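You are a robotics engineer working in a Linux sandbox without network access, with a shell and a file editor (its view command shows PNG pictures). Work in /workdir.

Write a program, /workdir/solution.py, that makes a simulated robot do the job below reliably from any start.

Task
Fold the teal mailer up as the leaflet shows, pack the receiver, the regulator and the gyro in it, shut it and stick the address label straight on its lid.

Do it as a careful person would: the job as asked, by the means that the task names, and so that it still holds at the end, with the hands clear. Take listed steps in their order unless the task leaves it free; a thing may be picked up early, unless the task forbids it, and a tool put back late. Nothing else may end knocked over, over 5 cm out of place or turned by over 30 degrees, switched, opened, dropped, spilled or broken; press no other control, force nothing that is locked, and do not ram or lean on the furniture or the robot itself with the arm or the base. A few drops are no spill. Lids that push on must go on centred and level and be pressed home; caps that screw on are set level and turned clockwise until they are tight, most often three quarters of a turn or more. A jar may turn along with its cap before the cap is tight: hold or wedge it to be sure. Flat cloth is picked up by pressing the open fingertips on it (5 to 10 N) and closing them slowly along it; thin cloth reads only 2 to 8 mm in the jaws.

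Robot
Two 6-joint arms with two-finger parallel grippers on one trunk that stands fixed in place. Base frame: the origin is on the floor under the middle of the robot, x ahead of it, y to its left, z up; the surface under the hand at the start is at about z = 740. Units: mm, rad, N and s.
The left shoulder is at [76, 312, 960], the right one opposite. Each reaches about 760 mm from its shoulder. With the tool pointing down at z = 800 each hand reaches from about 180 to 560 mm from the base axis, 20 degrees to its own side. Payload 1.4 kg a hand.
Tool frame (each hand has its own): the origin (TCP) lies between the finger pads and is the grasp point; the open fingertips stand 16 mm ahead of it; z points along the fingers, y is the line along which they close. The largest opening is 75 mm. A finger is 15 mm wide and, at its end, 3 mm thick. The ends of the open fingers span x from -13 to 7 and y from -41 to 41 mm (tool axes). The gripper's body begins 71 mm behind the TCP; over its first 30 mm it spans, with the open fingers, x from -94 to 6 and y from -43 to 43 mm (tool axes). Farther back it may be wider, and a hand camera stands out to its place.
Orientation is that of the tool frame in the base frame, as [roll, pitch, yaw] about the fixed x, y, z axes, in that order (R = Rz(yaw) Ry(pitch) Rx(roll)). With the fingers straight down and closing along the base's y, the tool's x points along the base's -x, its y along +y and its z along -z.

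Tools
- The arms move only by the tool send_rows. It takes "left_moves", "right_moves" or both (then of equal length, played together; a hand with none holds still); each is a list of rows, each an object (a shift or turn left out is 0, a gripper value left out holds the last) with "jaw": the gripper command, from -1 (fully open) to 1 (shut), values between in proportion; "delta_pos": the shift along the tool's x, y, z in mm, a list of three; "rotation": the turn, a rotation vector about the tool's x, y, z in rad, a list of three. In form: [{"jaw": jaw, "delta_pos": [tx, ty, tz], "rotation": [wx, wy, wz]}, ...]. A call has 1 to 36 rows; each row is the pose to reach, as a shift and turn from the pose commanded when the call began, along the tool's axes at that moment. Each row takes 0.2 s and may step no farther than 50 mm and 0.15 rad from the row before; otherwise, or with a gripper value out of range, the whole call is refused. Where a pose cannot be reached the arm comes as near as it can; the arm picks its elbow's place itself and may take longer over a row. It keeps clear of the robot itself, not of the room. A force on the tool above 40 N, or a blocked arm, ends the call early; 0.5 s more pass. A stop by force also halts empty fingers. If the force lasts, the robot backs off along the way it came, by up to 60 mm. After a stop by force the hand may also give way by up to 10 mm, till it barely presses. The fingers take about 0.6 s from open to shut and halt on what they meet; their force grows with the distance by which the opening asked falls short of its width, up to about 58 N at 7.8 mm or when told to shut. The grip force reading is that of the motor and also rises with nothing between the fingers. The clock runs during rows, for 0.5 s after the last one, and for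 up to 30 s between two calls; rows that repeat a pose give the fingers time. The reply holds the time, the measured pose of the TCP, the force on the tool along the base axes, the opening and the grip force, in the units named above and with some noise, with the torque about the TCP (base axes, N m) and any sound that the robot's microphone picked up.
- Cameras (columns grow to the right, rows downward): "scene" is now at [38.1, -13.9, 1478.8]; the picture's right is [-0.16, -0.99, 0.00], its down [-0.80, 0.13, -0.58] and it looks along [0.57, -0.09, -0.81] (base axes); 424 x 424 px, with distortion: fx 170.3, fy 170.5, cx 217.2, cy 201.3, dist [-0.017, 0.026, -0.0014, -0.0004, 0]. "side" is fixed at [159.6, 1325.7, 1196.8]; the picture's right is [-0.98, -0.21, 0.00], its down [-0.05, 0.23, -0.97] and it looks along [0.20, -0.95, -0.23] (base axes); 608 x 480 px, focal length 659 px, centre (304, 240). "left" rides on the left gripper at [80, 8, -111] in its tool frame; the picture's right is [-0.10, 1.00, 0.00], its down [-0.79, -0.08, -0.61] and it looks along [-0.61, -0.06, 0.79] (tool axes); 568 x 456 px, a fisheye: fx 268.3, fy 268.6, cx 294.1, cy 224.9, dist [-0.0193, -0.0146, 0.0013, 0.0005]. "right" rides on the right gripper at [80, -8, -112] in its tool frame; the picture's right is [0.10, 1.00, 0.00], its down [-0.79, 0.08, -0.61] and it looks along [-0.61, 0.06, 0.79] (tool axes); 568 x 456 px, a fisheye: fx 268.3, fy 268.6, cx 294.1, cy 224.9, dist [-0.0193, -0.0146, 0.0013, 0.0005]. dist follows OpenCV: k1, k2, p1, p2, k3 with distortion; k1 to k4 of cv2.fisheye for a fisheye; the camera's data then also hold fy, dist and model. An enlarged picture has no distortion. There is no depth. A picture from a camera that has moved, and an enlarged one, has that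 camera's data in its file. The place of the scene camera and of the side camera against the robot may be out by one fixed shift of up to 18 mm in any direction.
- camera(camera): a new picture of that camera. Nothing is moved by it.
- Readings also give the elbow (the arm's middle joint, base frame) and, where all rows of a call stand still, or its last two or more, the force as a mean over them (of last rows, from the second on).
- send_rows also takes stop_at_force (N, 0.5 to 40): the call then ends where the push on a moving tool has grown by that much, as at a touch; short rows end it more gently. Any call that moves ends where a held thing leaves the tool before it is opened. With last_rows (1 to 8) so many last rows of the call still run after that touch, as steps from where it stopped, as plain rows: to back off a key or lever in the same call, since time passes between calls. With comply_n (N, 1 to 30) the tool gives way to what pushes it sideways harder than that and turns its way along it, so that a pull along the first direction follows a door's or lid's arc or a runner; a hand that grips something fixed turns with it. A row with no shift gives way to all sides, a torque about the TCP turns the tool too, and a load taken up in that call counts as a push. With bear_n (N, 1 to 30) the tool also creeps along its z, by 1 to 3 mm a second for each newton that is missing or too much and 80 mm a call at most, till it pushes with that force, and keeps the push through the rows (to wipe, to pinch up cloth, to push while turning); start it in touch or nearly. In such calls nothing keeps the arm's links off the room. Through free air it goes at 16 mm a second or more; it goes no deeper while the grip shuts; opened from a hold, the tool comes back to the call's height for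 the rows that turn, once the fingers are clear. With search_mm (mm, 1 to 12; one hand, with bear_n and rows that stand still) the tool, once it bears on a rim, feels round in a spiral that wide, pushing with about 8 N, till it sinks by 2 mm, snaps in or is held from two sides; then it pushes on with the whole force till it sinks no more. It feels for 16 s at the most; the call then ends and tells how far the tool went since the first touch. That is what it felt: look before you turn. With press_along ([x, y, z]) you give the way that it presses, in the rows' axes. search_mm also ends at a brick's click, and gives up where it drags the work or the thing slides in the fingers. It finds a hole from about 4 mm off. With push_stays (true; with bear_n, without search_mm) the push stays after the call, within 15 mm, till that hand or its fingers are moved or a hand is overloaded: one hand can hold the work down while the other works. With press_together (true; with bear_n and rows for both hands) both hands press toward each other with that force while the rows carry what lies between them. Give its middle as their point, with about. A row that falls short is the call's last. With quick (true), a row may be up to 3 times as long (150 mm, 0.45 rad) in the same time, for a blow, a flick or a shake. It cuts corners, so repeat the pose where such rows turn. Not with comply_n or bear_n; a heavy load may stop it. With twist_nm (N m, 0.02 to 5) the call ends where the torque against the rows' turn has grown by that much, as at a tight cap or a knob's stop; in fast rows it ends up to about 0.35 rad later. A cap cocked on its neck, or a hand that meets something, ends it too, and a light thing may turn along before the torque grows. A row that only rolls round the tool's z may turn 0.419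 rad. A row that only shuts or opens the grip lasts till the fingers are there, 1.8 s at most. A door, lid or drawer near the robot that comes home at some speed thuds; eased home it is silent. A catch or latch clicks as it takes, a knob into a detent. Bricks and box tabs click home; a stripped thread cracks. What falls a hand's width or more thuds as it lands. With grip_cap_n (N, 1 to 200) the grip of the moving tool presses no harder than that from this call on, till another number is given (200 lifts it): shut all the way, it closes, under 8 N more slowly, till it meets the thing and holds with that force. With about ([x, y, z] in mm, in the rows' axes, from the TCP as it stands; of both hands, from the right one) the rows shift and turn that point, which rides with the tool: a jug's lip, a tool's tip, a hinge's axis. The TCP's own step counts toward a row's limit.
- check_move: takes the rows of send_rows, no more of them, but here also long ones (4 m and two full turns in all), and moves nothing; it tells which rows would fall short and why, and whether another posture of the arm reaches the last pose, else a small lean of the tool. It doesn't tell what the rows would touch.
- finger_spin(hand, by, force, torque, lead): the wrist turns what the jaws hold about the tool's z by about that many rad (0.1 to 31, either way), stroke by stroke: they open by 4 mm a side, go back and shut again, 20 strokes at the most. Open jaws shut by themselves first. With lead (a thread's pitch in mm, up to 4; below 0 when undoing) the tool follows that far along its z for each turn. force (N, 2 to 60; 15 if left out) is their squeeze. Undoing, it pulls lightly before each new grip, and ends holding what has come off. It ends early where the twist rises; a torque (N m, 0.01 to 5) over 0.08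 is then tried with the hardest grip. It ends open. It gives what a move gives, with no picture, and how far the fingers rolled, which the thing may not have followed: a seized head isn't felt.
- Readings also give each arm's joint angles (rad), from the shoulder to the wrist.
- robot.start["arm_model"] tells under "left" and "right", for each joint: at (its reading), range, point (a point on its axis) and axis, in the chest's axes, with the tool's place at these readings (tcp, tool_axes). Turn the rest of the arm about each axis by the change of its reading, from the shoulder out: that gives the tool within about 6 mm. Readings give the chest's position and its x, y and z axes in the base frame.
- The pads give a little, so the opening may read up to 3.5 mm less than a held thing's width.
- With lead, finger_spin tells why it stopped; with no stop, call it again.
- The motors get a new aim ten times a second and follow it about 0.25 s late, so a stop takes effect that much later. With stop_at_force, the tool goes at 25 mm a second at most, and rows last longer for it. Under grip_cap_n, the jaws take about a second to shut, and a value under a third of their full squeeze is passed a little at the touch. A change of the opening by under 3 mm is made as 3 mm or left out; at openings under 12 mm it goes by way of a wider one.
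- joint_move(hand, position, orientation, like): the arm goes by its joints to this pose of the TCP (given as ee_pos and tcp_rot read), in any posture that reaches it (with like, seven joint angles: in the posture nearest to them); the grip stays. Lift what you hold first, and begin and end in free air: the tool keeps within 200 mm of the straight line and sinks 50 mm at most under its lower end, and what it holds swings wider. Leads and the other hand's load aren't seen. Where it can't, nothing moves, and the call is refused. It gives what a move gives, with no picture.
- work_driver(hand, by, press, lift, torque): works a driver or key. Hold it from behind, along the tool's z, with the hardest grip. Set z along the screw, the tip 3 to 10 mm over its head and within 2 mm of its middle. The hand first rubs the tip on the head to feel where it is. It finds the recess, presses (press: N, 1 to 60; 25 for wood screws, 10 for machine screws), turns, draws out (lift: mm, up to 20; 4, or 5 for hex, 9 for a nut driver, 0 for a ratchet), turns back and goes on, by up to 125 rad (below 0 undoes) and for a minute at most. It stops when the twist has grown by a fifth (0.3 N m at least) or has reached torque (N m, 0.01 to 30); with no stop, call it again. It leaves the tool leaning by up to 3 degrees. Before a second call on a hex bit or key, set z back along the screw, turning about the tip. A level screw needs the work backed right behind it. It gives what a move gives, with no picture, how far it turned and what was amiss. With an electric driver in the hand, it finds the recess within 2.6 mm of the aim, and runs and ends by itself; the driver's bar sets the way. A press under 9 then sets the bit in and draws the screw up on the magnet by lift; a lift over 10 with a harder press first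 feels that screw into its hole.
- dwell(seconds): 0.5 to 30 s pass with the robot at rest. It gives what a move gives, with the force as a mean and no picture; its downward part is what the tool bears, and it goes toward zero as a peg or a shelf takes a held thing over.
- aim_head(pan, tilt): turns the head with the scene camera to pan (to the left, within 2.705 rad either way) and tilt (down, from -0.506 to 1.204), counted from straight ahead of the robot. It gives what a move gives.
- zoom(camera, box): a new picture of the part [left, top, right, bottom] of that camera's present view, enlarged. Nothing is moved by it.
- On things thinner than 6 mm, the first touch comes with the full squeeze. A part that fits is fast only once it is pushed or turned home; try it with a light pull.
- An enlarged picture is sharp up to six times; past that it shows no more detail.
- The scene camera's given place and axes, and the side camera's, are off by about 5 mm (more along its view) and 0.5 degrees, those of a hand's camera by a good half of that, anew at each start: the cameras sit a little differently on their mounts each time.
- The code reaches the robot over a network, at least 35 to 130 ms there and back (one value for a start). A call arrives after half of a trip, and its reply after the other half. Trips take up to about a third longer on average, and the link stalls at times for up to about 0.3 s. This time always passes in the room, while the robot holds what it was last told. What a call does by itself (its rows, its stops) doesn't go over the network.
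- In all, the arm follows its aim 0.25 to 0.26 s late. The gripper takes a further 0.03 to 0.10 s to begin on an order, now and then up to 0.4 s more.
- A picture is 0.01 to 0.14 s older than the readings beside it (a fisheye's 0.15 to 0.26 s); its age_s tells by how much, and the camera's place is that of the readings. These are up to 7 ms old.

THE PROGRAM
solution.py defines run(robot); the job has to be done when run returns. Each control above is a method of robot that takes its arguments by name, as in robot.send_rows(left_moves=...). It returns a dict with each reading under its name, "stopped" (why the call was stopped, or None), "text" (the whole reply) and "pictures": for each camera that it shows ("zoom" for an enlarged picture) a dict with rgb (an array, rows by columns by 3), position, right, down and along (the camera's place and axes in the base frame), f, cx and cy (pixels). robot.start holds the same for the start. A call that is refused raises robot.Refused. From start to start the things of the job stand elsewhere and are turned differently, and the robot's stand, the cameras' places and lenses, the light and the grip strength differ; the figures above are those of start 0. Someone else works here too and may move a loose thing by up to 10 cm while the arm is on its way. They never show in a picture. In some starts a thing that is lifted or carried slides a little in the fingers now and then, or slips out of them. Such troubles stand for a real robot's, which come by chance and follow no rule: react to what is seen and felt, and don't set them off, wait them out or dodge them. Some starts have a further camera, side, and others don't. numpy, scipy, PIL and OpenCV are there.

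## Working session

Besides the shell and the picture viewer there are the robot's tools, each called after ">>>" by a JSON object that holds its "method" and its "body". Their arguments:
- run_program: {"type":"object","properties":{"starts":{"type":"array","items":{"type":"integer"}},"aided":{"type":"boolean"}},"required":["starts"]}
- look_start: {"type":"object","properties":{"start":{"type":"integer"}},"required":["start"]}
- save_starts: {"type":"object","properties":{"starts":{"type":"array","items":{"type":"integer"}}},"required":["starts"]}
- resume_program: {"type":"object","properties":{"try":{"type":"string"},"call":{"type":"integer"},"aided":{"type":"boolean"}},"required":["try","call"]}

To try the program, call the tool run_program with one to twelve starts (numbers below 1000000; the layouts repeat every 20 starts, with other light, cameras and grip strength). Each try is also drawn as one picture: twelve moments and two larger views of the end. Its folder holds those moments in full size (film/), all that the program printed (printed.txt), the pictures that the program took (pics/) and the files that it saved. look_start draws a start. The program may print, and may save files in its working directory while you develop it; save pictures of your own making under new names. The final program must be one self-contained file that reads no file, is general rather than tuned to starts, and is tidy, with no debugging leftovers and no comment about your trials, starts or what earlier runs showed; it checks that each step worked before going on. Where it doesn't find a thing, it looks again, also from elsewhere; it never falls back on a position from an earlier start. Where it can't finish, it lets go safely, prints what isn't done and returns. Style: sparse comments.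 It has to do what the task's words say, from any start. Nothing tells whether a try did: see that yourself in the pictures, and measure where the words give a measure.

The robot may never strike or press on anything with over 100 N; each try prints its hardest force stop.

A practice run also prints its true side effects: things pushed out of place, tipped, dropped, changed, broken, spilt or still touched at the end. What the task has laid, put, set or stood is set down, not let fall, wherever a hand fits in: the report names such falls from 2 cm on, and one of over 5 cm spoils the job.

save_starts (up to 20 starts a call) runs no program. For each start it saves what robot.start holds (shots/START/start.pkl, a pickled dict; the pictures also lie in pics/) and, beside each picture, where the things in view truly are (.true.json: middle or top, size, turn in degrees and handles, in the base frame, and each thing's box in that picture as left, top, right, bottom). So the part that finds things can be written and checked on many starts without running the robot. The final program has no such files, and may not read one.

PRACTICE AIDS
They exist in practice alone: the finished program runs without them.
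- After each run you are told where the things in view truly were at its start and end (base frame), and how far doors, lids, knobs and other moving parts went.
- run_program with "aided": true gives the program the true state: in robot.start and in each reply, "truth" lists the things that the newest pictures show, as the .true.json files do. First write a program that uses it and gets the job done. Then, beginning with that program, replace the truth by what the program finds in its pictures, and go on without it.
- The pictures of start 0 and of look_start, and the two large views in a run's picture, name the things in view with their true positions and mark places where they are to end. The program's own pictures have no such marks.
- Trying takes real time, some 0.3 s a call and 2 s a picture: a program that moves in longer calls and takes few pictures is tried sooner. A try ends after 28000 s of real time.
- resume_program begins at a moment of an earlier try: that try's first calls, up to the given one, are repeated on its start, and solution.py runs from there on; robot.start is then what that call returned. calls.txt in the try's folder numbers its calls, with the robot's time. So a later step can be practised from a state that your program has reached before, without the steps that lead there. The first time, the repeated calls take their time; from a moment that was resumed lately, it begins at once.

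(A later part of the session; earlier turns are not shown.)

>>> {"method": "run_program", "body": {"starts": [136,137,156,157,176,177,196,197], "aided": true}}

```text
start 136: the program ran to its end; ended at 429 s after 193 calls; force stops 0; side effects: none; picture: runs/119_start136/film.png
truly, at the start (base frame, mm): teal mailer middle [277.0, -100.0, 741.0], turned -113.0 degrees; receiver middle [254.0, 297.0, 752.0], turned 0.0 degrees; teal mailer inside top [280.0, -101.0, 743.0], turned -113.0 degrees; regulator middle [258.0, 222.0, 753.0], turned 7.0 degrees; gyro middle [250.0, 372.0, 752.0], turned 9.0 degrees; address label middle [306.0, -448.0, 815.0], turned -115.0 degrees; teal mailer back wall middle [358.0, -135.0, 741.0], turned to -0.0 degrees (shut 90.0, open 0.0); teal mailer left back ear middle [402.0, -29.0, 741.0], turned to 0.0 degrees (shut 90.0, open 0.0); teal mailer left outer wall middle [326.0, 15.0, 741.0], turned to -0.0 degrees (shut 90.0, open 0.0); teal mailer front wall middle [196.0, -65.0, 741.0], turned to 0.0 degrees (shut 90.0, open 0.0); teal mailer right back ear middle [311.0, -240.0, 741.0], turned to 0.0 degrees (shut 90.0, open 0.0); teal mailer right outer wall middle [227.0, -215.0, 741.0], turned to -0.0 degrees (shut 90.0, open 0.0); teal mailer lid middle [437.0, -169.0, 741.0], turned to -0.0 degrees (shut 90.0, open 0.0); teal mailer left wall top middle [340.0, 47.0, 741.0], turned to 0.0 degrees (shut 90.0, open 0.0); teal mailer left front ear middle [243.0, 40.0, 741.0], turned to -0.0 degrees (shut 90.0, open 0.0); teal mailer left lid wing middle [479.0, -73.0, 741.0], turned to 0.0 degrees (shut 90.0, open 0.0)
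truly, at the end (base frame, mm): teal mailer middle [391.0, -106.0, 741.0], turned -91.0 degrees; receiver middle [254.0, 297.0, 752.0], turned 0.0 degrees; teal mailer inside top [395.0, -106.0, 743.0], turned -91.0 degrees; regulator middle [258.0, 222.0, 753.0], turned 7.0 degrees; gyro middle [250.0, 372.0, 752.0], turned 9.0 degrees; address label middle [306.0, -448.0, 815.0], turned -115.0 degrees; teal mailer right lid wing middle [445.0, -212.0, 860.0], turned to 1.7 degrees (shut 90.0, open 0.0); teal mailer right wall top middle [389.0, -196.0, 804.0], turned to 92.9 degrees (shut 90.0, open 0.0); teal mailer right front ear middle [357.0, -195.0, 772.0], turned to 89.9 degrees (shut 90.0, open 0.0); teal mailer right outer wall middle [388.0, -199.0, 773.0], turned to 89.6 degrees (shut 90.0, open 0.0); teal mailer right inner wall middle [389.0, -192.0, 773.0], turned to 86.4 degrees (shut 90.0, open 0.0); teal mailer tuck flap middle [448.0, -107.0, 942.0], turned to 0.1 degrees (shut 90.0, open 0.0); teal mailer left lid wing middle [450.0, -2.0, 860.0], turned to 0.0 degrees (shut 90.0, open 0.0); teal mailer right back ear middle [420.0, -197.0, 772.0], turned to 90.0 degrees (shut 90.0, open 0.0); teal mailer lid middle [448.0, -107.0, 859.0], turned to 0.6 degrees (shut 90.0, open 0.0); teal mailer left wall top middle [393.0, -16.0, 804.0], turned to 93.4 degrees (shut 90.0, open 0.0)
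truly, parts that move: teal mailer back wall turns from 90 (shut) to 0 (open) degrees: -0 at the start, -0 to 148.7 on the way, 89.4 at the end; teal mailer left back ear turns from 90 (shut) to 0 (open) degrees: 0 at the start, -12.1 to 151.4 on the way, 89.5 at the end; teal mailer left outer wall turns from 90 (shut) to 0 (open) degrees: -0 at the start, -0.2 to 90.6 on the way, 89.6 at the end; teal mailer front wall turns from 90 (shut) to 0 (open) degrees: 0 at the start, 0 to 137.5 on the way, 89.1 at the end; teal mailer right back ear turns from 90 (shut) to 0 (open) degrees: 0 at the start, -29 to 172 on the way, 90 at the end; teal mailer right outer wall turns from 90 (shut) to 0 (open) degrees: -0 at the start, -0 to 90.6 on the way, 89.6 at the end; teal mailer lid turns from 90 (shut) to 0 (open) degrees: -0 at the start, -0.1 to 13 on the way, 0.6 at the end; teal mailer left wall top turns from 90 (shut) to 0 (open) degrees: 0 at the start, -0.3 to 98.5 on the way, 93.4 at the end

start 137: the program ran to its end; ended at 433 s after 198 calls; force stops 0; side effects: none; picture: runs/119_start137/film.png
truly, at the start (base frame, mm): teal mailer middle [348.0, -40.0, 741.0], turned -73.0 degrees; receiver middle [559.0, 240.0, 752.0], turned -84.0 degrees; teal mailer inside top [351.0, -39.0, 743.0], turned -73.0 degrees; regulator middle [485.0, 229.0, 753.0], turned -77.0 degrees; gyro middle [633.0, 252.0, 752.0], turned -75.0 degrees; address label middle [351.0, -458.0, 815.0], turned -88.0 degrees; teal mailer front wall middle [264.0, -65.0, 741.0], turned to 0.0 degrees (shut 90.0, open 0.0); teal mailer right front ear middle [298.0, -175.0, 741.0], turned to -0.0 degrees (shut 90.0, open 0.0); teal mailer right outer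 wall middle [384.0, -160.0, 741.0], turned to -0.0 degrees (shut 90.0, open 0.0); teal mailer right wall top middle [394.0, -193.0, 741.0], turned to 0.0 degrees (shut 90.0, open 0.0); teal mailer back wall middle [432.0, -14.0, 741.0], turned to -0.0 degrees (shut 90.0, open 0.0); teal mailer right back ear middle [464.0, -125.0, 741.0], turned to 0.0 degrees (shut 90.0, open 0.0); teal mailer right inner wall middle [404.0, -226.0, 741.0], turned to 0.0 degrees (shut 90.0, open 0.0); teal mailer left inner wall middle [291.0, 146.0, 741.0], turned to 0.0 degrees (shut 90.0, open 0.0); teal mailer left front ear middle [231.0, 45.0, 741.0], turned to -0.0 degrees (shut 90.0, open 0.0); teal mailer left wall top middle [301.0, 113.0, 741.0], turned to 0.0 degrees (shut 90.0, open 0.0)
truly, at the end (base frame, mm): teal mailer middle [393.0, -101.0, 741.0], turned -90.0 degrees; receiver middle [559.0, 240.0, 752.0], turned -84.0 degrees; teal mailer inside top [397.0, -101.0, 743.0], turned -90.0 degrees; regulator middle [485.0, 229.0, 753.0], turned -77.0 degrees; gyro middle [633.0, 252.0, 752.0], turned -75.0 degrees; address label middle [351.0, -458.0, 815.0], turned -88.0 degrees; teal mailer right lid wing middle [450.0, -206.0, 860.0], turned to 1.9 degrees (shut 90.0, open 0.0); teal mailer right wall top middle [393.0, -191.0, 804.0], turned to 93.2 degrees (shut 90.0, open 0.0); teal mailer right front ear middle [361.0, -191.0, 772.0], turned to 90.0 degrees (shut 90.0, open 0.0); teal mailer tuck flap middle [450.0, -101.0, 942.0], turned to 0.1 degrees (shut 90.0, open 0.0); teal mailer right outer wall middle [393.0, -195.0, 773.0], turned to 89.6 degrees (shut 90.0, open 0.0); teal mailer right inner wall middle [393.0, -188.0, 773.0], turned to 86.1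 degrees (shut 90.0, open 0.0); teal mailer left lid wing middle [449.0, 4.0, 860.0], turned to 0.0 degrees (shut 90.0, open 0.0); teal mailer lid middle [450.0, -101.0, 859.0], turned to 0.6 degrees (shut 90.0, open 0.0); teal mailer right back ear middle [425.0, -191.0, 772.0], turned to 90.0 degrees (shut 90.0, open 0.0); teal mailer left wall top middle [392.0, -11.0, 804.0], turned to 92.9 degrees (shut 90.0, open 0.0)
truly, parts that move: teal mailer front wall turns from 90 (shut) to 0 (open) degrees: 0 at the start, 0 to 136.6 on the way, 89.1 at the end; teal mailer right front ear turns from 90 (shut) to 0 (open) degrees: -0 at the start, -3.8 to 170.6 on the way, 90 at the end; teal mailer right outer wall turns from 90 (shut) to 0 (open) degrees: -0 at the start, -0 to 90.6 on the way, 89.6 at the end; teal mailer right wall top turns from 90 (shut) to 0 (open) degrees: 0 at the start, -0.1 to 98.8 on the way, 93.2 at the end; teal mailer back wall turns from 90 (shut) to 0 (open) degrees: -0 at the start, -0.1 to 148.7 on the way, 89.4 at the end; teal mailer right back ear turns from 90 (shut) to 0 (open) degrees: 0 at the start, -29.1 to 172 on the way, 90 at the end; teal mailer right inner wall turns from 90 (shut) to 0 (open) degrees: 0 at the start, 0 to 110.9 on the way, 86.1 at the end; teal mailer left inner wall turns from 90 (shut) to 0 (open) degrees: 0 at the start, 0 to 108.8 on the way, 86.4 at the end

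start 156: the program ran to its end; ended at 705 s after 352 calls; force stops 0; side effects: none; picture: runs/119_start156/film.png
truly, at the start (base frame, mm): teal mailer middle [277.0, -100.0, 741.0], turned -113.0 degrees; receiver middle [254.0, 297.0, 752.0], turned 0.0 degrees; teal mailer inside top [280.0, -101.0, 743.0], turned -113.0 degrees; regulator middle [258.0, 222.0, 753.0], turned 7.0 degrees; gyro middle [250.0, 372.0, 752.0], turned 9.0 degrees; address label middle [306.0, -448.0, 815.0], turned -115.0 degrees; teal mailer back wall middle [358.0, -135.0, 741.0], turned to -0.0 degrees (shut 90.0, open 0.0); teal mailer left inner wall middle [354.0, 78.0, 741.0], turned to 0.0 degrees (shut 90.0, open 0.0); teal mailer left wall top middle [340.0, 47.0, 741.0], turned to 0.0 degrees (shut 90.0, open 0.0); teal mailer right back ear middle [311.0, -240.0, 741.0], turned to 0.0 degrees (shut 90.0, open 0.0); teal mailer left front ear middle [243.0, 40.0, 741.0], turned to -0.0 degrees (shut 90.0, open 0.0); teal mailer right outer wall middle [227.0, -215.0, 741.0], turned to -0.0 degrees (shut 90.0, open 0.0); teal mailer left outer wall middle [326.0, 15.0, 741.0], turned to -0.0 degrees (shut 90.0, open 0.0); teal mailer front wall middle [196.0, -65.0, 741.0], turned to 0.0 degrees (shut 90.0, open 0.0); teal mailer lid middle [437.0, -169.0, 741.0], turned to -0.0 degrees (shut 90.0, open 0.0); teal mailer left back ear middle [402.0, -29.0, 741.0], turned to 0.0 degrees (shut 90.0, open 0.0)
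truly, at the end (base frame, mm): teal mailer middle [385.0, -100.0, 741.0], turned -91.0 degrees; receiver middle [254.0, 297.0, 752.0], turned 0.0 degrees; teal mailer inside top [389.0, -100.0, 743.0], turned -91.0 degrees; regulator middle [258.0, 222.0, 753.0], turned 7.0 degrees; gyro middle [250.0, 372.0, 752.0], turned 9.0 degrees; address label middle [306.0, -448.0, 815.0], turned -115.0 degrees; teal mailer right lid wing middle [459.0, -206.0, 858.0], turned to 0.1 degrees (shut 90.0, open 0.0); teal mailer right front ear middle [320.0, -214.0, 771.0], turned to -0.7 degrees (shut 90.0, open 0.0); teal mailer right back ear middle [449.0, -216.0, 771.0], turned to -8.3 degrees (shut 90.0, open 0.0); teal mailer right wall top middle [383.0, -260.0, 742.0], turned to -0.1 degrees (shut 90.0, open 0.0); teal mailer right outer wall middle [383.0, -225.0, 742.0], turned to 0.7 degrees (shut 90.0, open 0.0); teal mailer tuck flap middle [472.0, -101.0, 940.0], turned to 0.7 degrees (shut 90.0, open 0.0); teal mailer right inner wall middle [382.0, -294.0, 743.0], turned to -0.1 degrees (shut 90.0, open 0.0); teal mailer lid middle [460.0, -101.0, 858.0], turned to 1.1 degrees (shut 90.0, open 0.0); teal mailer left inner wall middle [387.0, 87.0, 778.0], turned to 1.2 degrees (shut 90.0, open 0.0); teal mailer front wall middle [322.0, -99.0, 772.0], turned to 78.3 degrees (shut 90.0, open 0.0)
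truly, parts that move: teal mailer back wall turns from 90 (shut) to 0 (open) degrees: -0 at the start, -0 to 148.6 on the way, 80.3 at the end; teal mailer left inner wall turns from 90 (shut) to 0 (open) degrees: 0 at the start, 0 to 14.1 on the way, 1.2 at the end; teal mailer left wall top turns from 90 (shut) to 0 (open) degrees: 0 at the start, -0.4 to 25.4 on the way, 9.3 at the end; teal mailer right back ear turns from 90 (shut) to 0 (open) degrees: 0 at the start, -28.7 to 0.1 on the way, -8.3 at the end; teal mailer left front ear turns from 90 (shut) to 0 (open) degrees: -0 at the start, -5.5 to 160.3 on the way, 92.4 at the end; teal mailer right outer wall turns from 90 (shut) to 0 (open) degrees: -0 at the start, -0 to 2.5 on the way, 0.7 at the end; teal mailer left outer wall turns from 90 (shut) to 0 (open) degrees: -0 at the start, -1 to 90.5 on the way, 17.7 at the end; teal mailer front wall turns from 90 (shut) to 0 (open) degrees: 0 at the start, 0 to 137.6 on the way, 78.3 at the end
3 Stuck('the tabs of a side wall did not click')

start 157: the program ran to its end; ended at 438 s after 196 calls; force stops 0; side effects: none; picture: runs/119_start157/film.png
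truly, at the start (base frame, mm): teal mailer middle [348.0, -40.0, 741.0], turned -73.0 degrees; receiver middle [559.0, 240.0, 752.0], turned -84.0 degrees; teal mailer inside top [351.0, -39.0, 743.0], turned -73.0 degrees; regulator middle [485.0, 229.0, 753.0], turned -77.0 degrees; gyro middle [633.0, 252.0, 752.0], turned -75.0 degrees; address label middle [351.0, -458.0, 815.0], turned -88.0 degrees; sunscreen middle [315.0, 535.0, 781.0], turned -100.0 degrees; teal mailer front wall middle [264.0, -65.0, 741.0], turned to 0.0 degrees (shut 90.0, open 0.0); teal mailer right front ear middle [298.0, -175.0, 741.0], turned to -0.0 degrees (shut 90.0, open 0.0); teal mailer right outer wall middle [384.0, -160.0, 741.0], turned to -0.0 degrees (shut 90.0, open 0.0); teal mailer right wall top middle [394.0, -193.0, 741.0], turned to 0.0 degrees (shut 90.0, open 0.0); stopwatch middle [314.0, 616.0, 748.0], turned -75.0 degrees; teal mailer back wall middle [432.0, -14.0, 741.0], turned to -0.0 degrees (shut 90.0, open 0.0); teal mailer right back ear middle [464.0, -125.0, 741.0], turned to 0.0 degrees (shut 90.0, open 0.0); teal mailer right inner wall middle [404.0, -226.0, 741.0], turned to 0.0 degrees (shut 90.0, open 0.0); teal mailer left front ear middle [231.0, 45.0, 741.0], turned to -0.0 degrees (shut 90.0, open 0.0)
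truly, at the end (base frame, mm): teal mailer middle [392.0, -103.0, 741.0], turned -90.0 degrees; receiver middle [559.0, 240.0, 752.0], turned -84.0 degrees; teal mailer inside top [396.0, -103.0, 743.0], turned -90.0 degrees; regulator middle [485.0, 229.0, 753.0], turned -77.0 degrees; gyro middle [633.0, 252.0, 752.0], turned -75.0 degrees; address label middle [351.0, -458.0, 815.0], turned -88.0 degrees; teal mailer right lid wing middle [450.0, -208.0, 860.0], turned to -0.1 degrees (shut 90.0, open 0.0); teal mailer right wall top middle [393.0, -193.0, 804.0], turned to 93.4 degrees (shut 90.0, open 0.0); teal mailer right front ear middle [361.0, -193.0, 772.0], turned to 89.5 degrees (shut 90.0, open 0.0); teal mailer tuck flap middle [450.0, -103.0, 942.0], turned to 0.1 degrees (shut 90.0, open 0.0); teal mailer right outer wall middle [393.0, -197.0, 773.0], turned to 89.6 degrees (shut 90.0, open 0.0); teal mailer right inner wall middle [393.0, -190.0, 773.0], turned to 85.9 degrees (shut 90.0, open 0.0); teal mailer left lid wing middle [449.0, 2.0, 860.0], turned to 0.0 degrees (shut 90.0, open 0.0); teal mailer lid middle [450.0, -103.0, 859.0], turned to 0.5 degrees (shut 90.0, open 0.0); teal mailer right back ear middle [425.0, -193.0, 772.0], turned to 89.5 degrees (shut 90.0, open 0.0); teal mailer left wall top middle [392.0, -13.0, 804.0], turned to 92.9 degrees (shut 90.0, open 0.0)
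truly, parts that move: teal mailer front wall turns from 90 (shut) to 0 (open) degrees: 0 at the start, 0 to 136.4 on the way, 89.1 at the end; teal mailer right front ear turns from 90 (shut) to 0 (open) degrees: -0 at the start, -3.5 to 171.3 on the way, 89.5 at the end; teal mailer right outer wall turns from 90 (shut) to 0 (open) degrees: -0 at the start, -0 to 90.5 on the way, 89.6 at the end; teal mailer right wall top turns from 90 (shut) to 0 (open) degrees: 0 at the start, 0 to 98.1 on the way, 93.4 at the end; teal mailer back wall turns from 90 (shut) to 0 (open) degrees: -0 at the start, -0 to 148.5 on the way, 89.4 at the end; teal mailer right back ear turns from 90 (shut) to 0 (open) degrees: 0 at the start, -28.2 to 163.6 on the way, 89.5 at the end; teal mailer right inner wall turns from 90 (shut) to 0 (open) degrees: 0 at the start, 0 to 110 on the way, 85.9 at the end; teal mailer left front ear turns from 90 (shut) to 0 (open) degrees: -0 at the start, -3.5 to 169.1 on the way, 89.5 at the end

start 176: the program ran to its end; ended at 434 s after 193 calls; force stops 0; side effects: none; picture: runs/119_start176/film.png
truly, at the start (base frame, mm): teal mailer middle [277.0, -100.0, 741.0], turned -113.0 degrees; receiver middle [254.0, 297.0, 752.0], turned 0.0 degrees; teal mailer inside top [280.0, -101.0, 743.0], turned -113.0 degrees; regulator middle [258.0, 222.0, 753.0], turned 7.0 degrees; gyro middle [250.0, 372.0, 752.0], turned 9.0 degrees; address label middle [306.0, -448.0, 815.0], turned -115.0 degrees; teal mailer back wall middle [358.0, -135.0, 741.0], turned to -0.0 degrees (shut 90.0, open 0.0); teal mailer left inner wall middle [354.0, 78.0, 741.0], turned to 0.0 degrees (shut 90.0, open 0.0); spares tray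 middle [254.0, 297.0, 746.0], turned 3.0 degrees; teal mailer right back ear middle [311.0, -240.0, 741.0], turned to 0.0 degrees (shut 90.0, open 0.0); teal mailer left wall top middle [340.0, 47.0, 741.0], turned to 0.0 degrees (shut 90.0, open 0.0); teal mailer right outer wall middle [227.0, -215.0, 741.0], turned to -0.0 degrees (shut 90.0, open 0.0); teal mailer front wall middle [196.0, -65.0, 741.0], turned to 0.0 degrees (shut 90.0, open 0.0); teal mailer left back ear middle [402.0, -29.0, 741.0], turned to 0.0 degrees (shut 90.0, open 0.0); teal mailer lid middle [437.0, -169.0, 741.0], turned to -0.0 degrees (shut 90.0, open 0.0); teal mailer left outer wall middle [326.0, 15.0, 741.0], turned to -0.0 degrees (shut 90.0, open 0.0)
truly, at the end (base frame, mm): teal mailer middle [384.0, -105.0, 741.0], turned -91.0 degrees; receiver middle [254.0, 297.0, 752.0], turned 0.0 degrees; teal mailer inside top [388.0, -105.0, 743.0], turned -91.0 degrees; regulator middle [258.0, 222.0, 753.0], turned 7.0 degrees; gyro middle [250.0, 372.0, 752.0], turned 9.0 degrees; address label middle [306.0, -448.0, 815.0], turned -115.0 degrees; teal mailer right lid wing middle [439.0, -212.0, 860.0], turned to 0.9 degrees (shut 90.0, open 0.0); teal mailer right wall top middle [382.0, -195.0, 804.0], turned to 93.1 degrees (shut 90.0, open 0.0); teal mailer right outer wall middle [382.0, -199.0, 773.0], turned to 89.6 degrees (shut 90.0, open 0.0); teal mailer right inner wall middle [382.0, -192.0, 773.0], turned to 86.3 degrees (shut 90.0, open 0.0); teal mailer tuck flap middle [442.0, -106.0, 942.0], turned to 0.1 degrees (shut 90.0, open 0.0); teal mailer left lid wing middle [444.0, -1.0, 860.0], turned to 0.0 degrees (shut 90.0, open 0.0); teal mailer right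 back ear middle [414.0, -196.0, 772.0], turned to 89.9 degrees (shut 90.0, open 0.0); teal mailer lid middle [442.0, -106.0, 859.0], turned to 0.2 degrees (shut 90.0, open 0.0); teal mailer left wall top middle [386.0, -15.0, 804.0], turned to 93.5 degrees (shut 90.0, open 0.0); teal mailer front wall middle [327.0, -104.0, 773.0], turned to 89.1 degrees (shut 90.0, open 0.0)
truly, parts that move: teal mailer back wall turns from 90 (shut) to 0 (open) degrees: -0 at the start, -0 to 148.9 on the way, 89.4 at the end; teal mailer left inner wall turns from 90 (shut) to 0 (open) degrees: 0 at the start, 0 to 110.1 on the way, 85.8 at the end; teal mailer right back ear turns from 90 (shut) to 0 (open) degrees: 0 at the start, -29.8 to 172 on the way, 89.9 at the end; teal mailer left wall top turns from 90 (shut) to 0 (open) degrees: 0 at the start, -0.3 to 98 on the way, 93.5 at the end; teal mailer right outer wall turns from 90 (shut) to 0 (open) degrees: -0 at the start, -0 to 90.6 on the way, 89.6 at the end; teal mailer front wall turns from 90 (shut) to 0 (open) degrees: 0 at the start, 0 to 137.2 on the way, 89.1 at the end; teal mailer left back ear turns from 90 (shut) to 0 (open) degrees: 0 at the start, -12.6 to 151.1 on the way, 89.5 at the end; teal mailer lid turns from 90 (shut) to 0 (open) degrees: -0 at the start, -0.3 to 12.5 on the way, 0.2 at the end

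start 177: the program ran to its end; ended at 438 s after 197 calls; force stops 0; side effects: none; picture: runs/119_start177/film.png
truly, at the start (base frame, mm): teal mailer middle [348.0, -40.0, 741.0], turned -73.0 degrees; receiver middle [559.0, 240.0, 752.0], turned -84.0 degrees; teal mailer inside top [351.0, -39.0, 743.0], turned -73.0 degrees; regulator middle [485.0, 229.0, 753.0], turned -77.0 degrees; gyro middle [633.0, 252.0, 752.0], turned -75.0 degrees; address label middle [351.0, -458.0, 815.0], turned -88.0 degrees; teal mailer right front ear middle [298.0, -175.0, 741.0], turned to -0.0 degrees (shut 90.0, open 0.0); teal mailer front wall middle [264.0, -65.0, 741.0], turned to 0.0 degrees (shut 90.0, open 0.0); teal mailer right outer wall middle [384.0, -160.0, 741.0], turned to -0.0 degrees (shut 90.0, open 0.0); teal mailer right wall top middle [394.0, -193.0, 741.0], turned to 0.0 degrees (shut 90.0, open 0.0); teal mailer right inner wall middle [404.0, -226.0, 741.0], turned to 0.0 degrees (shut 90.0, open 0.0); teal mailer left inner wall middle [291.0, 146.0, 741.0], turned to 0.0 degrees (shut 90.0, open 0.0); teal mailer right back ear middle [464.0, -125.0, 741.0], turned to 0.0 degrees (shut 90.0, open 0.0); teal mailer back wall middle [432.0, -14.0, 741.0], turned to -0.0 degrees (shut 90.0, open 0.0); teal mailer left wall top middle [301.0, 113.0, 741.0], turned to 0.0 degrees (shut 90.0, open 0.0); teal mailer left outer wall middle [311.0, 80.0, 741.0], turned to -0.0 degrees (shut 90.0, open 0.0)
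truly, at the end (base frame, mm): teal mailer middle [392.0, -103.0, 741.0], turned -90.0 degrees; receiver middle [559.0, 240.0, 752.0], turned -84.0 degrees; teal mailer inside top [396.0, -103.0, 743.0], turned -90.0 degrees; regulator middle [485.0, 229.0, 753.0], turned -77.0 degrees; gyro middle [633.0, 252.0, 752.0], turned -75.0 degrees; address label middle [351.0, -458.0, 815.0], turned -88.0 degrees; teal mailer right lid wing middle [449.0, -208.0, 860.0], turned to 0.6 degrees (shut 90.0, open 0.0); teal mailer right wall top middle [392.0, -194.0, 804.0], turned to 93.5 degrees (shut 90.0, open 0.0); teal mailer right front ear middle [360.0, -194.0, 772.0], turned to 89.5 degrees (shut 90.0, open 0.0); teal mailer right outer wall middle [392.0, -197.0, 773.0], turned to 89.6 degrees (shut 90.0, open 0.0); teal mailer tuck flap middle [449.0, -103.0, 942.0], turned to 0.1 degrees (shut 90.0, open 0.0); teal mailer right inner wall middle [392.0, -190.0, 773.0], turned to 85.8 degrees (shut 90.0, open 0.0); teal mailer left lid wing middle [448.0, 2.0, 860.0], turned to 0.0 degrees (shut 90.0, open 0.0); teal mailer right back ear middle [424.0, -193.0, 772.0], turned to 89.5 degrees (shut 90.0, open 0.0); teal mailer lid middle [449.0, -103.0, 859.0], turned to 0.5 degrees (shut 90.0, open 0.0); teal mailer left wall top middle [391.0, -13.0, 804.0], turned to 92.6 degrees (shut 90.0, open 0.0)
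truly, parts that move: teal mailer right front ear turns from 90 (shut) to 0 (open) degrees: -0 at the start, -3.6 to 170.6 on the way, 89.5 at the end; teal mailer front wall turns from 90 (shut) to 0 (open) degrees: 0 at the start, 0 to 136.5 on the way, 89.1 at the end; teal mailer right outer wall turns from 90 (shut) to 0 (open) degrees: -0 at the start, -0 to 90.6 on the way, 89.6 at the end; teal mailer right wall top turns from 90 (shut) to 0 (open) degrees: 0 at the start, 0 to 98.1 on the way, 93.5 at the end; teal mailer right inner wall turns from 90 (shut) to 0 (open) degrees: 0 at the start, 0 to 107.7 on the way, 85.8 at the end; teal mailer left inner wall turns from 90 (shut) to 0 (open) degrees: 0 at the start, 0 to 109.2 on the way, 86.8 at the end; teal mailer right back ear turns from 90 (shut) to 0 (open) degrees: 0 at the start, -29.9 to 167 on the way, 89.5 at the end; teal mailer back wall turns from 90 (shut) to 0 (open) degrees: -0 at the start, -0.1 to 148.9 on the way, 89.4 at the end

start 196: the program ran to its end; ended at 429 s after 190 calls; force stops 0; side effects: none; picture: runs/119_start196/film.png
truly, at the start (base frame, mm): teal mailer middle [277.0, -100.0, 741.0], turned -113.0 degrees; receiver middle [254.0, 297.0, 752.0], turned 0.0 degrees; teal mailer inside top [280.0, -101.0, 743.0], turned -113.0 degrees; regulator middle [258.0, 222.0, 753.0], turned 7.0 degrees; gyro middle [250.0, 372.0, 752.0], turned 9.0 degrees; address label middle [306.0, -448.0, 815.0], turned -115.0 degrees; teal mailer back wall middle [358.0, -135.0, 741.0], turned to -0.0 degrees (shut 90.0, open 0.0); teal mailer left inner wall middle [354.0, 78.0, 741.0], turned to 0.0 degrees (shut 90.0, open 0.0); teal mailer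 left back ear middle [402.0, -29.0, 741.0], turned to 0.0 degrees (shut 90.0, open 0.0); teal mailer front wall middle [196.0, -65.0, 741.0], turned to 0.0 degrees (shut 90.0, open 0.0); teal mailer left outer wall middle [326.0, 15.0, 741.0], turned to -0.0 degrees (shut 90.0, open 0.0); teal mailer right back ear middle [311.0, -240.0, 741.0], turned to 0.0 degrees (shut 90.0, open 0.0); teal mailer right outer wall middle [227.0, -215.0, 741.0], turned to -0.0 degrees (shut 90.0, open 0.0); teal mailer left wall top middle [340.0, 47.0, 741.0], turned to 0.0 degrees (shut 90.0, open 0.0); teal mailer lid middle [437.0, -169.0, 741.0], turned to -0.0 degrees (shut 90.0, open 0.0); spares tray middle [254.0, 297.0, 746.0], turned 3.0 degrees
truly, at the end (base frame, mm): teal mailer middle [386.0, -106.0, 741.0], turned -91.0 degrees; receiver middle [254.0, 297.0, 752.0], turned 0.0 degrees; teal mailer inside top [390.0, -106.0, 743.0], turned -91.0 degrees; regulator middle [258.0, 222.0, 753.0], turned 7.0 degrees; gyro middle [250.0, 372.0, 752.0], turned 9.0 degrees; address label middle [306.0, -448.0, 815.0], turned -115.0 degrees; teal mailer right lid wing middle [440.0, -212.0, 860.0], turned to 1.7 degrees (shut 90.0, open 0.0); teal mailer right wall top middle [383.0, -196.0, 804.0], turned to 93.5 degrees (shut 90.0, open 0.0); teal mailer right outer wall middle [383.0, -199.0, 773.0], turned to 89.6 degrees (shut 90.0, open 0.0); teal mailer right inner wall middle [383.0, -192.0, 773.0], turned to 85.9 degrees (shut 90.0, open 0.0); teal mailer tuck flap middle [443.0, -107.0, 942.0], turned to -0.0 degrees (shut 90.0, open 0.0); teal mailer left lid wing middle [446.0, -2.0, 860.0], turned to 0.0 degrees (shut 90.0, open 0.0); teal mailer right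 back ear middle [415.0, -197.0, 772.0], turned to 89.5 degrees (shut 90.0, open 0.0); teal mailer lid middle [443.0, -107.0, 859.0], turned to 0.4 degrees (shut 90.0, open 0.0); teal mailer left wall top middle [388.0, -16.0, 804.0], turned to 93.6 degrees (shut 90.0, open 0.0); teal mailer front wall middle [329.0, -104.0, 773.0], turned to 89.1 degrees (shut 90.0, open 0.0)
truly, parts that move: teal mailer back wall turns from 90 (shut) to 0 (open) degrees: -0 at the start, -0 to 148.6 on the way, 89.4 at the end; teal mailer left inner wall turns from 90 (shut) to 0 (open) degrees: 0 at the start, 0 to 109.3 on the way, 85.7 at the end; teal mailer left back ear turns from 90 (shut) to 0 (open) degrees: 0 at the start, -11.9 to 150.6 on the way, 89.5 at the end; teal mailer front wall turns from 90 (shut) to 0 (open) degrees: 0 at the start, 0 to 136.6 on the way, 89.1 at the end; teal mailer left outer wall turns from 90 (shut) to 0 (open) degrees: -0 at the start, -0.2 to 90.6 on the way, 89.6 at the end; teal mailer right back ear turns from 90 (shut) to 0 (open) degrees: 0 at the start, -28.8 to 171.9 on the way, 89.5 at the end; teal mailer right outer wall turns from 90 (shut) to 0 (open) degrees: -0 at the start, -0 to 90.6 on the way, 89.6 at the end; teal mailer left wall top turns from 90 (shut) to 0 (open) degrees: 0 at the start, -0.3 to 97.9 on the way, 93.6 at the end

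start 197: the program ran to its end; ended at 439 s after 199 calls; force stops 0; side effects: none; picture: runs/119_start197/film.png
truly, at the start (base frame, mm): teal mailer middle [348.0, -40.0, 741.0], turned -73.0 degrees; receiver middle [559.0, 240.0, 752.0], turned -84.0 degrees; teal mailer inside top [351.0, -39.0, 743.0], turned -73.0 degrees; regulator middle [485.0, 229.0, 753.0], turned -77.0 degrees; gyro middle [633.0, 252.0, 752.0], turned -75.0 degrees; address label middle [351.0, -458.0, 815.0], turned -88.0 degrees; sunscreen middle [315.0, 535.0, 781.0], turned -100.0 degrees; teal mailer front wall middle [264.0, -65.0, 741.0], turned to 0.0 degrees (shut 90.0, open 0.0); stopwatch middle [314.0, 616.0, 748.0], turned -75.0 degrees; teal mailer right front ear middle [298.0, -175.0, 741.0], turned to -0.0 degrees (shut 90.0, open 0.0); teal mailer left front ear middle [231.0, 45.0, 741.0], turned to -0.0 degrees (shut 90.0, open 0.0); teal mailer right outer wall middle [384.0, -160.0, 741.0], turned to -0.0 degrees (shut 90.0, open 0.0); field tray middle [445.0, 580.0, 755.0], turned 0.0 degrees; teal mailer left outer wall middle [311.0, 80.0, 741.0], turned to -0.0 degrees (shut 90.0, open 0.0); teal mailer right wall top middle [394.0, -193.0, 741.0], turned to 0.0 degrees (shut 90.0, open 0.0); teal mailer back wall middle [432.0, -14.0, 741.0], turned to -0.0 degrees (shut 90.0, open 0.0)
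truly, at the end (base frame, mm): teal mailer middle [392.0, -101.0, 741.0], turned -90.0 degrees; receiver middle [559.0, 240.0, 752.0], turned -84.0 degrees; teal mailer inside top [396.0, -101.0, 743.0], turned -90.0 degrees; regulator middle [485.0, 229.0, 753.0], turned -77.0 degrees; gyro middle [633.0, 252.0, 752.0], turned -75.0 degrees; address label middle [351.0, -458.0, 815.0], turned -88.0 degrees; teal mailer right lid wing middle [450.0, -206.0, 860.0], turned to 1.1 degrees (shut 90.0, open 0.0); teal mailer right wall top middle [393.0, -192.0, 804.0], turned to 93.2 degrees (shut 90.0, open 0.0); teal mailer right front ear middle [361.0, -191.0, 772.0], turned to 90.0 degrees (shut 90.0, open 0.0); teal mailer right outer wall middle [393.0, -195.0, 773.0], turned to 89.6 degrees (shut 90.0, open 0.0); teal mailer right inner wall middle [393.0, -188.0, 773.0], turned to 86.1 degrees (shut 90.0, open 0.0); teal mailer tuck flap middle [450.0, -101.0, 942.0], turned to 0.1 degrees (shut 90.0, open 0.0); teal mailer left lid wing middle [449.0, 4.0, 860.0], turned to 0.0 degrees (shut 90.0, open 0.0); teal mailer right back ear middle [425.0, -191.0, 772.0], turned to 90.0 degrees (shut 90.0, open 0.0); teal mailer lid middle [450.0, -101.0, 859.0], turned to 0.4 degrees (shut 90.0, open 0.0); teal mailer left wall top middle [392.0, -11.0, 804.0], turned to 93.1 degrees (shut 90.0, open 0.0)
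truly, parts that move: teal mailer front wall turns from 90 (shut) to 0 (open) degrees: 0 at the start, 0 to 136 on the way, 89.1 at the end; teal mailer right front ear turns from 90 (shut) to 0 (open) degrees: -0 at the start, -2.8 to 170.2 on the way, 90 at the end; teal mailer left front ear turns from 90 (shut) to 0 (open) degrees: -0 at the start, -2.8 to 168.7 on the way, 89.5 at the end; teal mailer right outer wall turns from 90 (shut) to 0 (open) degrees: -0 at the start, -0 to 90.6 on the way, 89.6 at the end; teal mailer left outer wall turns from 90 (shut) to 0 (open) degrees: -0 at the start, -0.3 to 90.6 on the way, 89.6 at the end; teal mailer right wall top turns from 90 (shut) to 0 (open) degrees: 0 at the start, 0 to 98.1 on the way, 93.2 at the end; teal mailer back wall turns from 90 (shut) to 0 (open) degrees: -0 at the start, -0 to 148.9 on the way, 89.4 at the end; teal mailer right inner wall turns from 90 (shut) to 0 (open) degrees: 0 at the start, 0 to 110.6 on the way, 86.1 at the end
```

```bash
cd /workdir; sed -n '/STAGE 3/,/STAGE 4/p' runs/119_start156/out.txt | cut -c1-220 | sed -E 's/ (Rfe|Rbe|Ro|Rt|Ri|Lw|Rw|T)=[-0-9]+//g' | head -75
```

```text
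STAGE 3
  locate near [-0.1 -0.6] -0.1 {} 289 0.88
[129] holds  l 168,-35,171 d 3,-5,-1 F 0,0,-1 w74 r -59,-59,35 d 3,1,3 F 0,-2,18 w2 box 9,2,1 -2 F=87 B=83
[131] shifted  l 198,-19,171 d 4,-4,-1 F -1,-1,-2 w74 r -59,-60,35 d 3,1,3 F -1,-1,16 w2 box 9,0,1 -1 F=87 B=82
  locate near [0.5 1.2] 0.4 {'back': 84} 314 0.9
[132] located  l 197,-18,171 d 4,-4,-1 F -1,-1,-2 w74 box 10,-1,1 -1 F=87 B=82
[135] back  l 74,79,46 d -16,-35,-12 F 6,2,2 box 14,1,2 -3 Lbe=58 F=87 B=93
[136] free  l 151,17,87 d 6,-3,-3 F -1,1,-1 box 9,-6,2 1 F=87 Lbe=31
[138] stood  l 53,57,187 d 5,6,-4 F 0,0,0 box 9,-5,2 1 F=87 B=91
[139] free  l 197,1,170 d 3,-1,0 F 0,2,-1 box 9,-5,2 -0 F=87 B=86
[142] front  l 49,-38,37 d 12,7,-5 F 1,-1,2 box 11,-2,2 -1 Lfe=160 F=87 Lbe=31 B=86
[143] free  l 152,-31,87 d 5,-3,-3 F 0,1,-1 box 11,-2,2 -1 F=87 Lfe=93 Lbe=31
MARK 143
[145] under  l 213,2,7 d 4,-6,1 F 1,0,1 r -58,-59,89 d 2,1,1 F -1,-1,-1 w2 box 13,-7,28 -2 t27 F=60 Lbe=31 Lfe=93
[146] down  l 207,6,9 d 1,-10,0 F 4,0,-1 r -63,-64,35 d 7,5,3 F -4,-3,20 w2 box 15,-4,1 -2 Li=6 Lt=6 F=88 Lo=7 Lbe=31 Lfe=93
[147] half  l 202,9,30 d 3,-13,-4 F 3,1,-2 box 12,-1,1 -2 Li=12 Lt=12 F=88 Lo=11 Lbe=31 Lfe=93
[148] half  l 190,9,51 d 4,-13,-5 F 2,0,-2 box 12,-1,2 -2 Li=14 Lt=17 F=88 Lo=18 Lbe=34 Lfe=93
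[149] half  l 175,7,69 d 5,-11,-5 F 2,1,-3 box 12,-1,3 -2 t1 Li=14 Lt=24 F=89 Lo=25 Lbe=38 Lfe=93
[150] half  l 159,5,85 d 3,-9,-4 F 2,2,-2 box 12,-1,3 -2 t2 Li=13 Lt=25 F=90 Lo=36 Lbe=47 Lfe=93
[151] raised  l 75,2,100 d 9,-6,-9 F 3,-2,1 r -60,-61,35 d 7,5,3 F -1,-1,20 w2 box 12,-1,2 -2 Li=8 Lt=20 F=88 Lo=90 Lfe=93 Lbe=92
[154] stood  l 54,60,187 d 4,3,-3 F 0,3,-1 box 12,-1,4 -2 t3 F=91 L=2 B=89
[155] free  l 196,2,172 d 4,-2,-2 F -1,3,0 box 12,-1,2 -2 F=88 B=81
[157] again  l 77,-1,99 d 10,-3,-7 F 2,-2,0 r -59,-61,35 d 7,5,3 F -1,-2,20 w2 box 12,-1,2 -2 F=88 Lfe=93 Lbe=48 Lo=14 Lt=9
[158] open  l 111,-4,89 d 13,-3,-7 F -1,2,0 w66 box 12,-1,2 -2 F=88 Lfe=93 Lbe=48 Lt=9 Lo=14
[159] rolling  l 88,-15,76 d 17,8,-1 F 1,-1,1 w66 box 12,-1,2 -2 Lfe=93 F=88 Lbe=48 Lo=14 Lt=9
[160] rolling  l 101,-23,41 d -8,17,19 F 2,0,0 w66 box 12,-1,2 -2 Lfe=93 Lo=14 F=88 Lt=9 Lbe=48
[163] under  l 210,1,9 d 7,-5,-1 F 0,-1,2 r -57,-59,90 d 1,1,0 F 1,1,-2 w2 box 10,-6,29 -2 t27 F=60 Lt=9 Lo=18 Lbe=48 Lfe=93
[164] down  l 194,4,13 d 11,-8,-4 F 1,0,0 r -58,-60,35 d 2,2,3 F 2,-1,17 w2 box 8,-1,2 -1 Lt=10 F=87 Lo=24 Lbe=48 Lfe=93
[165] half  l 176,3,36 d 12,-7,-8 F 1,1,-1 box 8,-2,2 -1 Li=3 Lt=12 F=87 Lo=35 Lbe=53 Lfe=93
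[166] half  l 157,1,55 d 10,-5,-8 F 0,1,-2 box 8,-2,2 -1 Li=3 Lt=12 Lo=46 F=87 Lfe=93 Lbe=62
[167] half  l 137,1,70 d 9,-5,-6 F 1,0,-3 box 8,-2,2 -1 Li=4 Lt=13 Lo=59 F=87 Lfe=93 Lbe=70
[168] half  l 119,-1,79 d 5,-3,-3 F 2,-2,0 box 8,-2,2 -1 Li=3 Lt=13 Lo=70 F=87 Lfe=93 Lbe=78
[169] raised  l 78,1,99 d 6,-5,-8 F 4,-1,1 r -59,-61,35 d 2,2,3 F 0,0,17 w2 box 8,-2,1 -1 Li=8 Lt=20 F=87 Lo=90 Lfe=93 Lbe=92
[172] stood  l 55,56,187 d 3,7,-4 F -1,3,0 box 8,-2,4 -1 t3 F=90 L=3 B=89
[173] free  l 195,3,172 d 5,-3,-2 F -1,2,0 box 8,-2,2 -1 F=87 B=81
[175] again  l 78,-2,98 d 10,-2,-6 F 0,0,0 r -59,-60,35 d 2,2,3 F 1,-1,17 w2 box 8,-2,2 -1 F=87 Lfe=93 Lbe=50 Lo=15 Lt=9
[176] open  l 112,-4,88 d 12,-3,-7 F -2,1,0 w66 box 8,-2,2 -1 F=87 Lfe=93 Lbe=50 Lt=9 Lo=15
[177] rolling  l 88,-14,74 d 17,8,1 F 1,0,0 w66 box 8,-2,2 -1 Lfe=93 F=87 Lbe=50 Lo=15 Lt=9
[178] rolling  l 102,-23,41 d -9,16,18 F 2,-2,0 w66 box 8,-2,2 -1 Lfe=93 Lo=15 F=87 Lt=9 Lbe=50
[181] under  l 210,2,8 d 7,-6,0 F 0,-2,0 r -56,-59,89 d 0,1,1 F 0,0,0 w2 box 9,-7,28 -1 t27 Lt=9 F=60 Lo=19 Lbe=50 Lfe=93
[182] down  l 194,4,13 d 11,-8,-4 F 1,-1,0 r -59,-59,35 d 3,1,3 F 0,-2,18 w2 box 8,-1,2 -1 Lt=10 F=87 Lo=24 Lbe=49 Lfe=93
[183] half  l 176,6,36 d 12,-10,-8 F 0,1,1 box 9,-2,2 -1 Li=2 Lt=11 F=87 Lo=35 Lbe=55 Lfe=93
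[184] half  l 158,3,55 d 10,-7,-7 F 0,0,-2 box 9,-2,2 -1 Li=3 Lt=12 Lo=46 F=87 Lbe=62 Lfe=93
[185] half  l 137,2,69 d 9,-6,-5 F 1,0,-1 box 9,-2,2 -1 Li=4 Lt=13 Lo=58 F=87 Lfe=93 Lbe=71
[186] half  l 120,-1,78 d 5,-3,-2 F 3,-2,0 box 9,-2,2 -1 Li=3 Lt=13 Lo=70 F=87 Lfe=93 Lbe=78
[187] raised  l 77,2,100 d 8,-6,-9 F 4,-1,1 r -59,-60,35 d 3,1,3 F 0,-1,17 w2 box 9,-2,1 -1 Li=9 Lt=21 F=87 Lo=90 Lfe=93 Lbe=92
[190] stood  l 54,58,187 d 4,5,-4 F -1,4,0 box 9,-2,4 -1 t3 F=90 L=3 B=89
[191] free  l 198,2,173 d 2,-2,-3 F -1,3,0 box 9,-2,2 -1 F=87 B=81
[193] again  l 76,-1,99 d 11,-3,-7 F 2,-1,1 r -59,-60,35 d 2,1,3 F 0,-1,17 w2 box 9,-2,2 -1 F=87 Lfe=93 Lbe=52 Lo=16 Lt=9
[194] open  l 111,-5,89 d 13,-2,-7 F -2,1,-1 w66 box 9,-2,2 -1 F=87 Lfe=93 Lbe=52 Lt=9 Lo=16
[195] rolling  l 87,-14,75 d 18,8,-1 F 1,-1,1 w66 box 9,-2,2 -1 Lfe=93 F=87 Lbe=52 Lo=16 Lt=9
[196] rolling  l 102,-23,40 d -9,17,19 F 2,-1,1 w66 box 9,-2,2 -1 Lfe=93 Lo=16 F=87 Lt=9 Lbe=52
RETRY the tabs of a side wall did not click
  locate near [2.1 0.9] -0.5 {'back ear+': -10} 244 0.77
  locate near [ 0.6 -0.2] -0.1 {} 170 0.7
  locate wide [-3.7 -0.3] -0.0 {} 171 0.7
  locate right [-7.9 -8.6] 1.0 {} 65 0.43
  locate left [-0.9  7.3] 1.6 {} 292 0.76
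[211] holds  l 300,-17,167 d 4,-2,3 F 0,-1,-1 r -59,-60,34 d 3,2,4 F 2,0,18 w2 box 18,0,2 -3 F=87 B=78 Lfe=93
[213] shifted  l 306,-25,167 d 4,-2,3 F 0,-2,-1 r -59,-60,34 d 3,2,4 F 2,-1,18 w2 box 16,-2,2 -1 F=87 B=78 Lfe=93
  locate near [-0.9 -6.7] 0.2 {'back': 79} 213 0.69
  locate wide [-4.9 -2.6] 3.2 {'back': 79} 212 0.7
  locate right [ 2.5 -2. ] -0.3 {'back': 78} 95 0.62
  locate left [-1.4 -2.7] 0.5 {'back': 77} 277 0.77
[218] located  l 309,-21,167 d 4,-2,3 F 0,-2,-1 box 13,-1,2 -1 F=87 B=78 Lfe=93
MARK 218
[220] under  l 211,0,8 d 6,-4,0 F 1,0,1 r -57,-60,89 d 1,2,1 F 1,0,-1 w2 box 17,-9,28 -1 t27 F=60 Lt=9 Lo=19 Lbe=50 Lfe=93 B=77
[221] down  l 194,5,14 d 12,-9,-5 F 0,1,0 r -59,-61,34 d 3,3,4 F 1,-3,16 w2 box 16,-3,2 -1 Lt=9 F=87 Lo=20 Lbe=49 Lfe=93 B=75
[222] half  l 181,5,38 d 11,-9,-8 F 1,0,0 box 13,-2,2 -1 Li=2 Lt=11 F=87 Lo=30 Lbe=53 Lfe=93 B=68
[223] half  l 163,6,60 d 10,-10,-10 F 0,0,-1 box 13,-2,2 -1 Li=3 Lt=12 F=88 Lo=42 Lbe=59 Lfe=93
[224] half  l 140,6,79 d 10,-10,-9 F 0,0,-2 box 13,-2,2 -1 Li=4 Lt=14 F=88 Lo=55 Lbe=68 Lfe=93
[225] half  l 120,-1,90 d 6,-3,-5 F 3,-1,0 box 13,-2,2 -1 Li=4 Lt=13 F=87 Lo=67 Lfe=93 Lbe=76
[226] raised  l 77,1,99 d 8,-5,-8 F 3,-2,0 r -56,-59,34 d 3,3,4 F 1,-2,16 w2 box 13,-2,1 -1 Li=7 Lt=18 F=87 Lo=90 Lfe=93 Lbe=91
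[229] stood  l 54,57,186 d 4,7,-3 F -1,4,-1 box 13,-2,4 -1 t3 F=90 L=3 B=89
[230] free  l 196,3,174 d 4,-3,-4 F 0,1,1 box 13,-2,2 -1 F=87 B=81 Lfe=93
```

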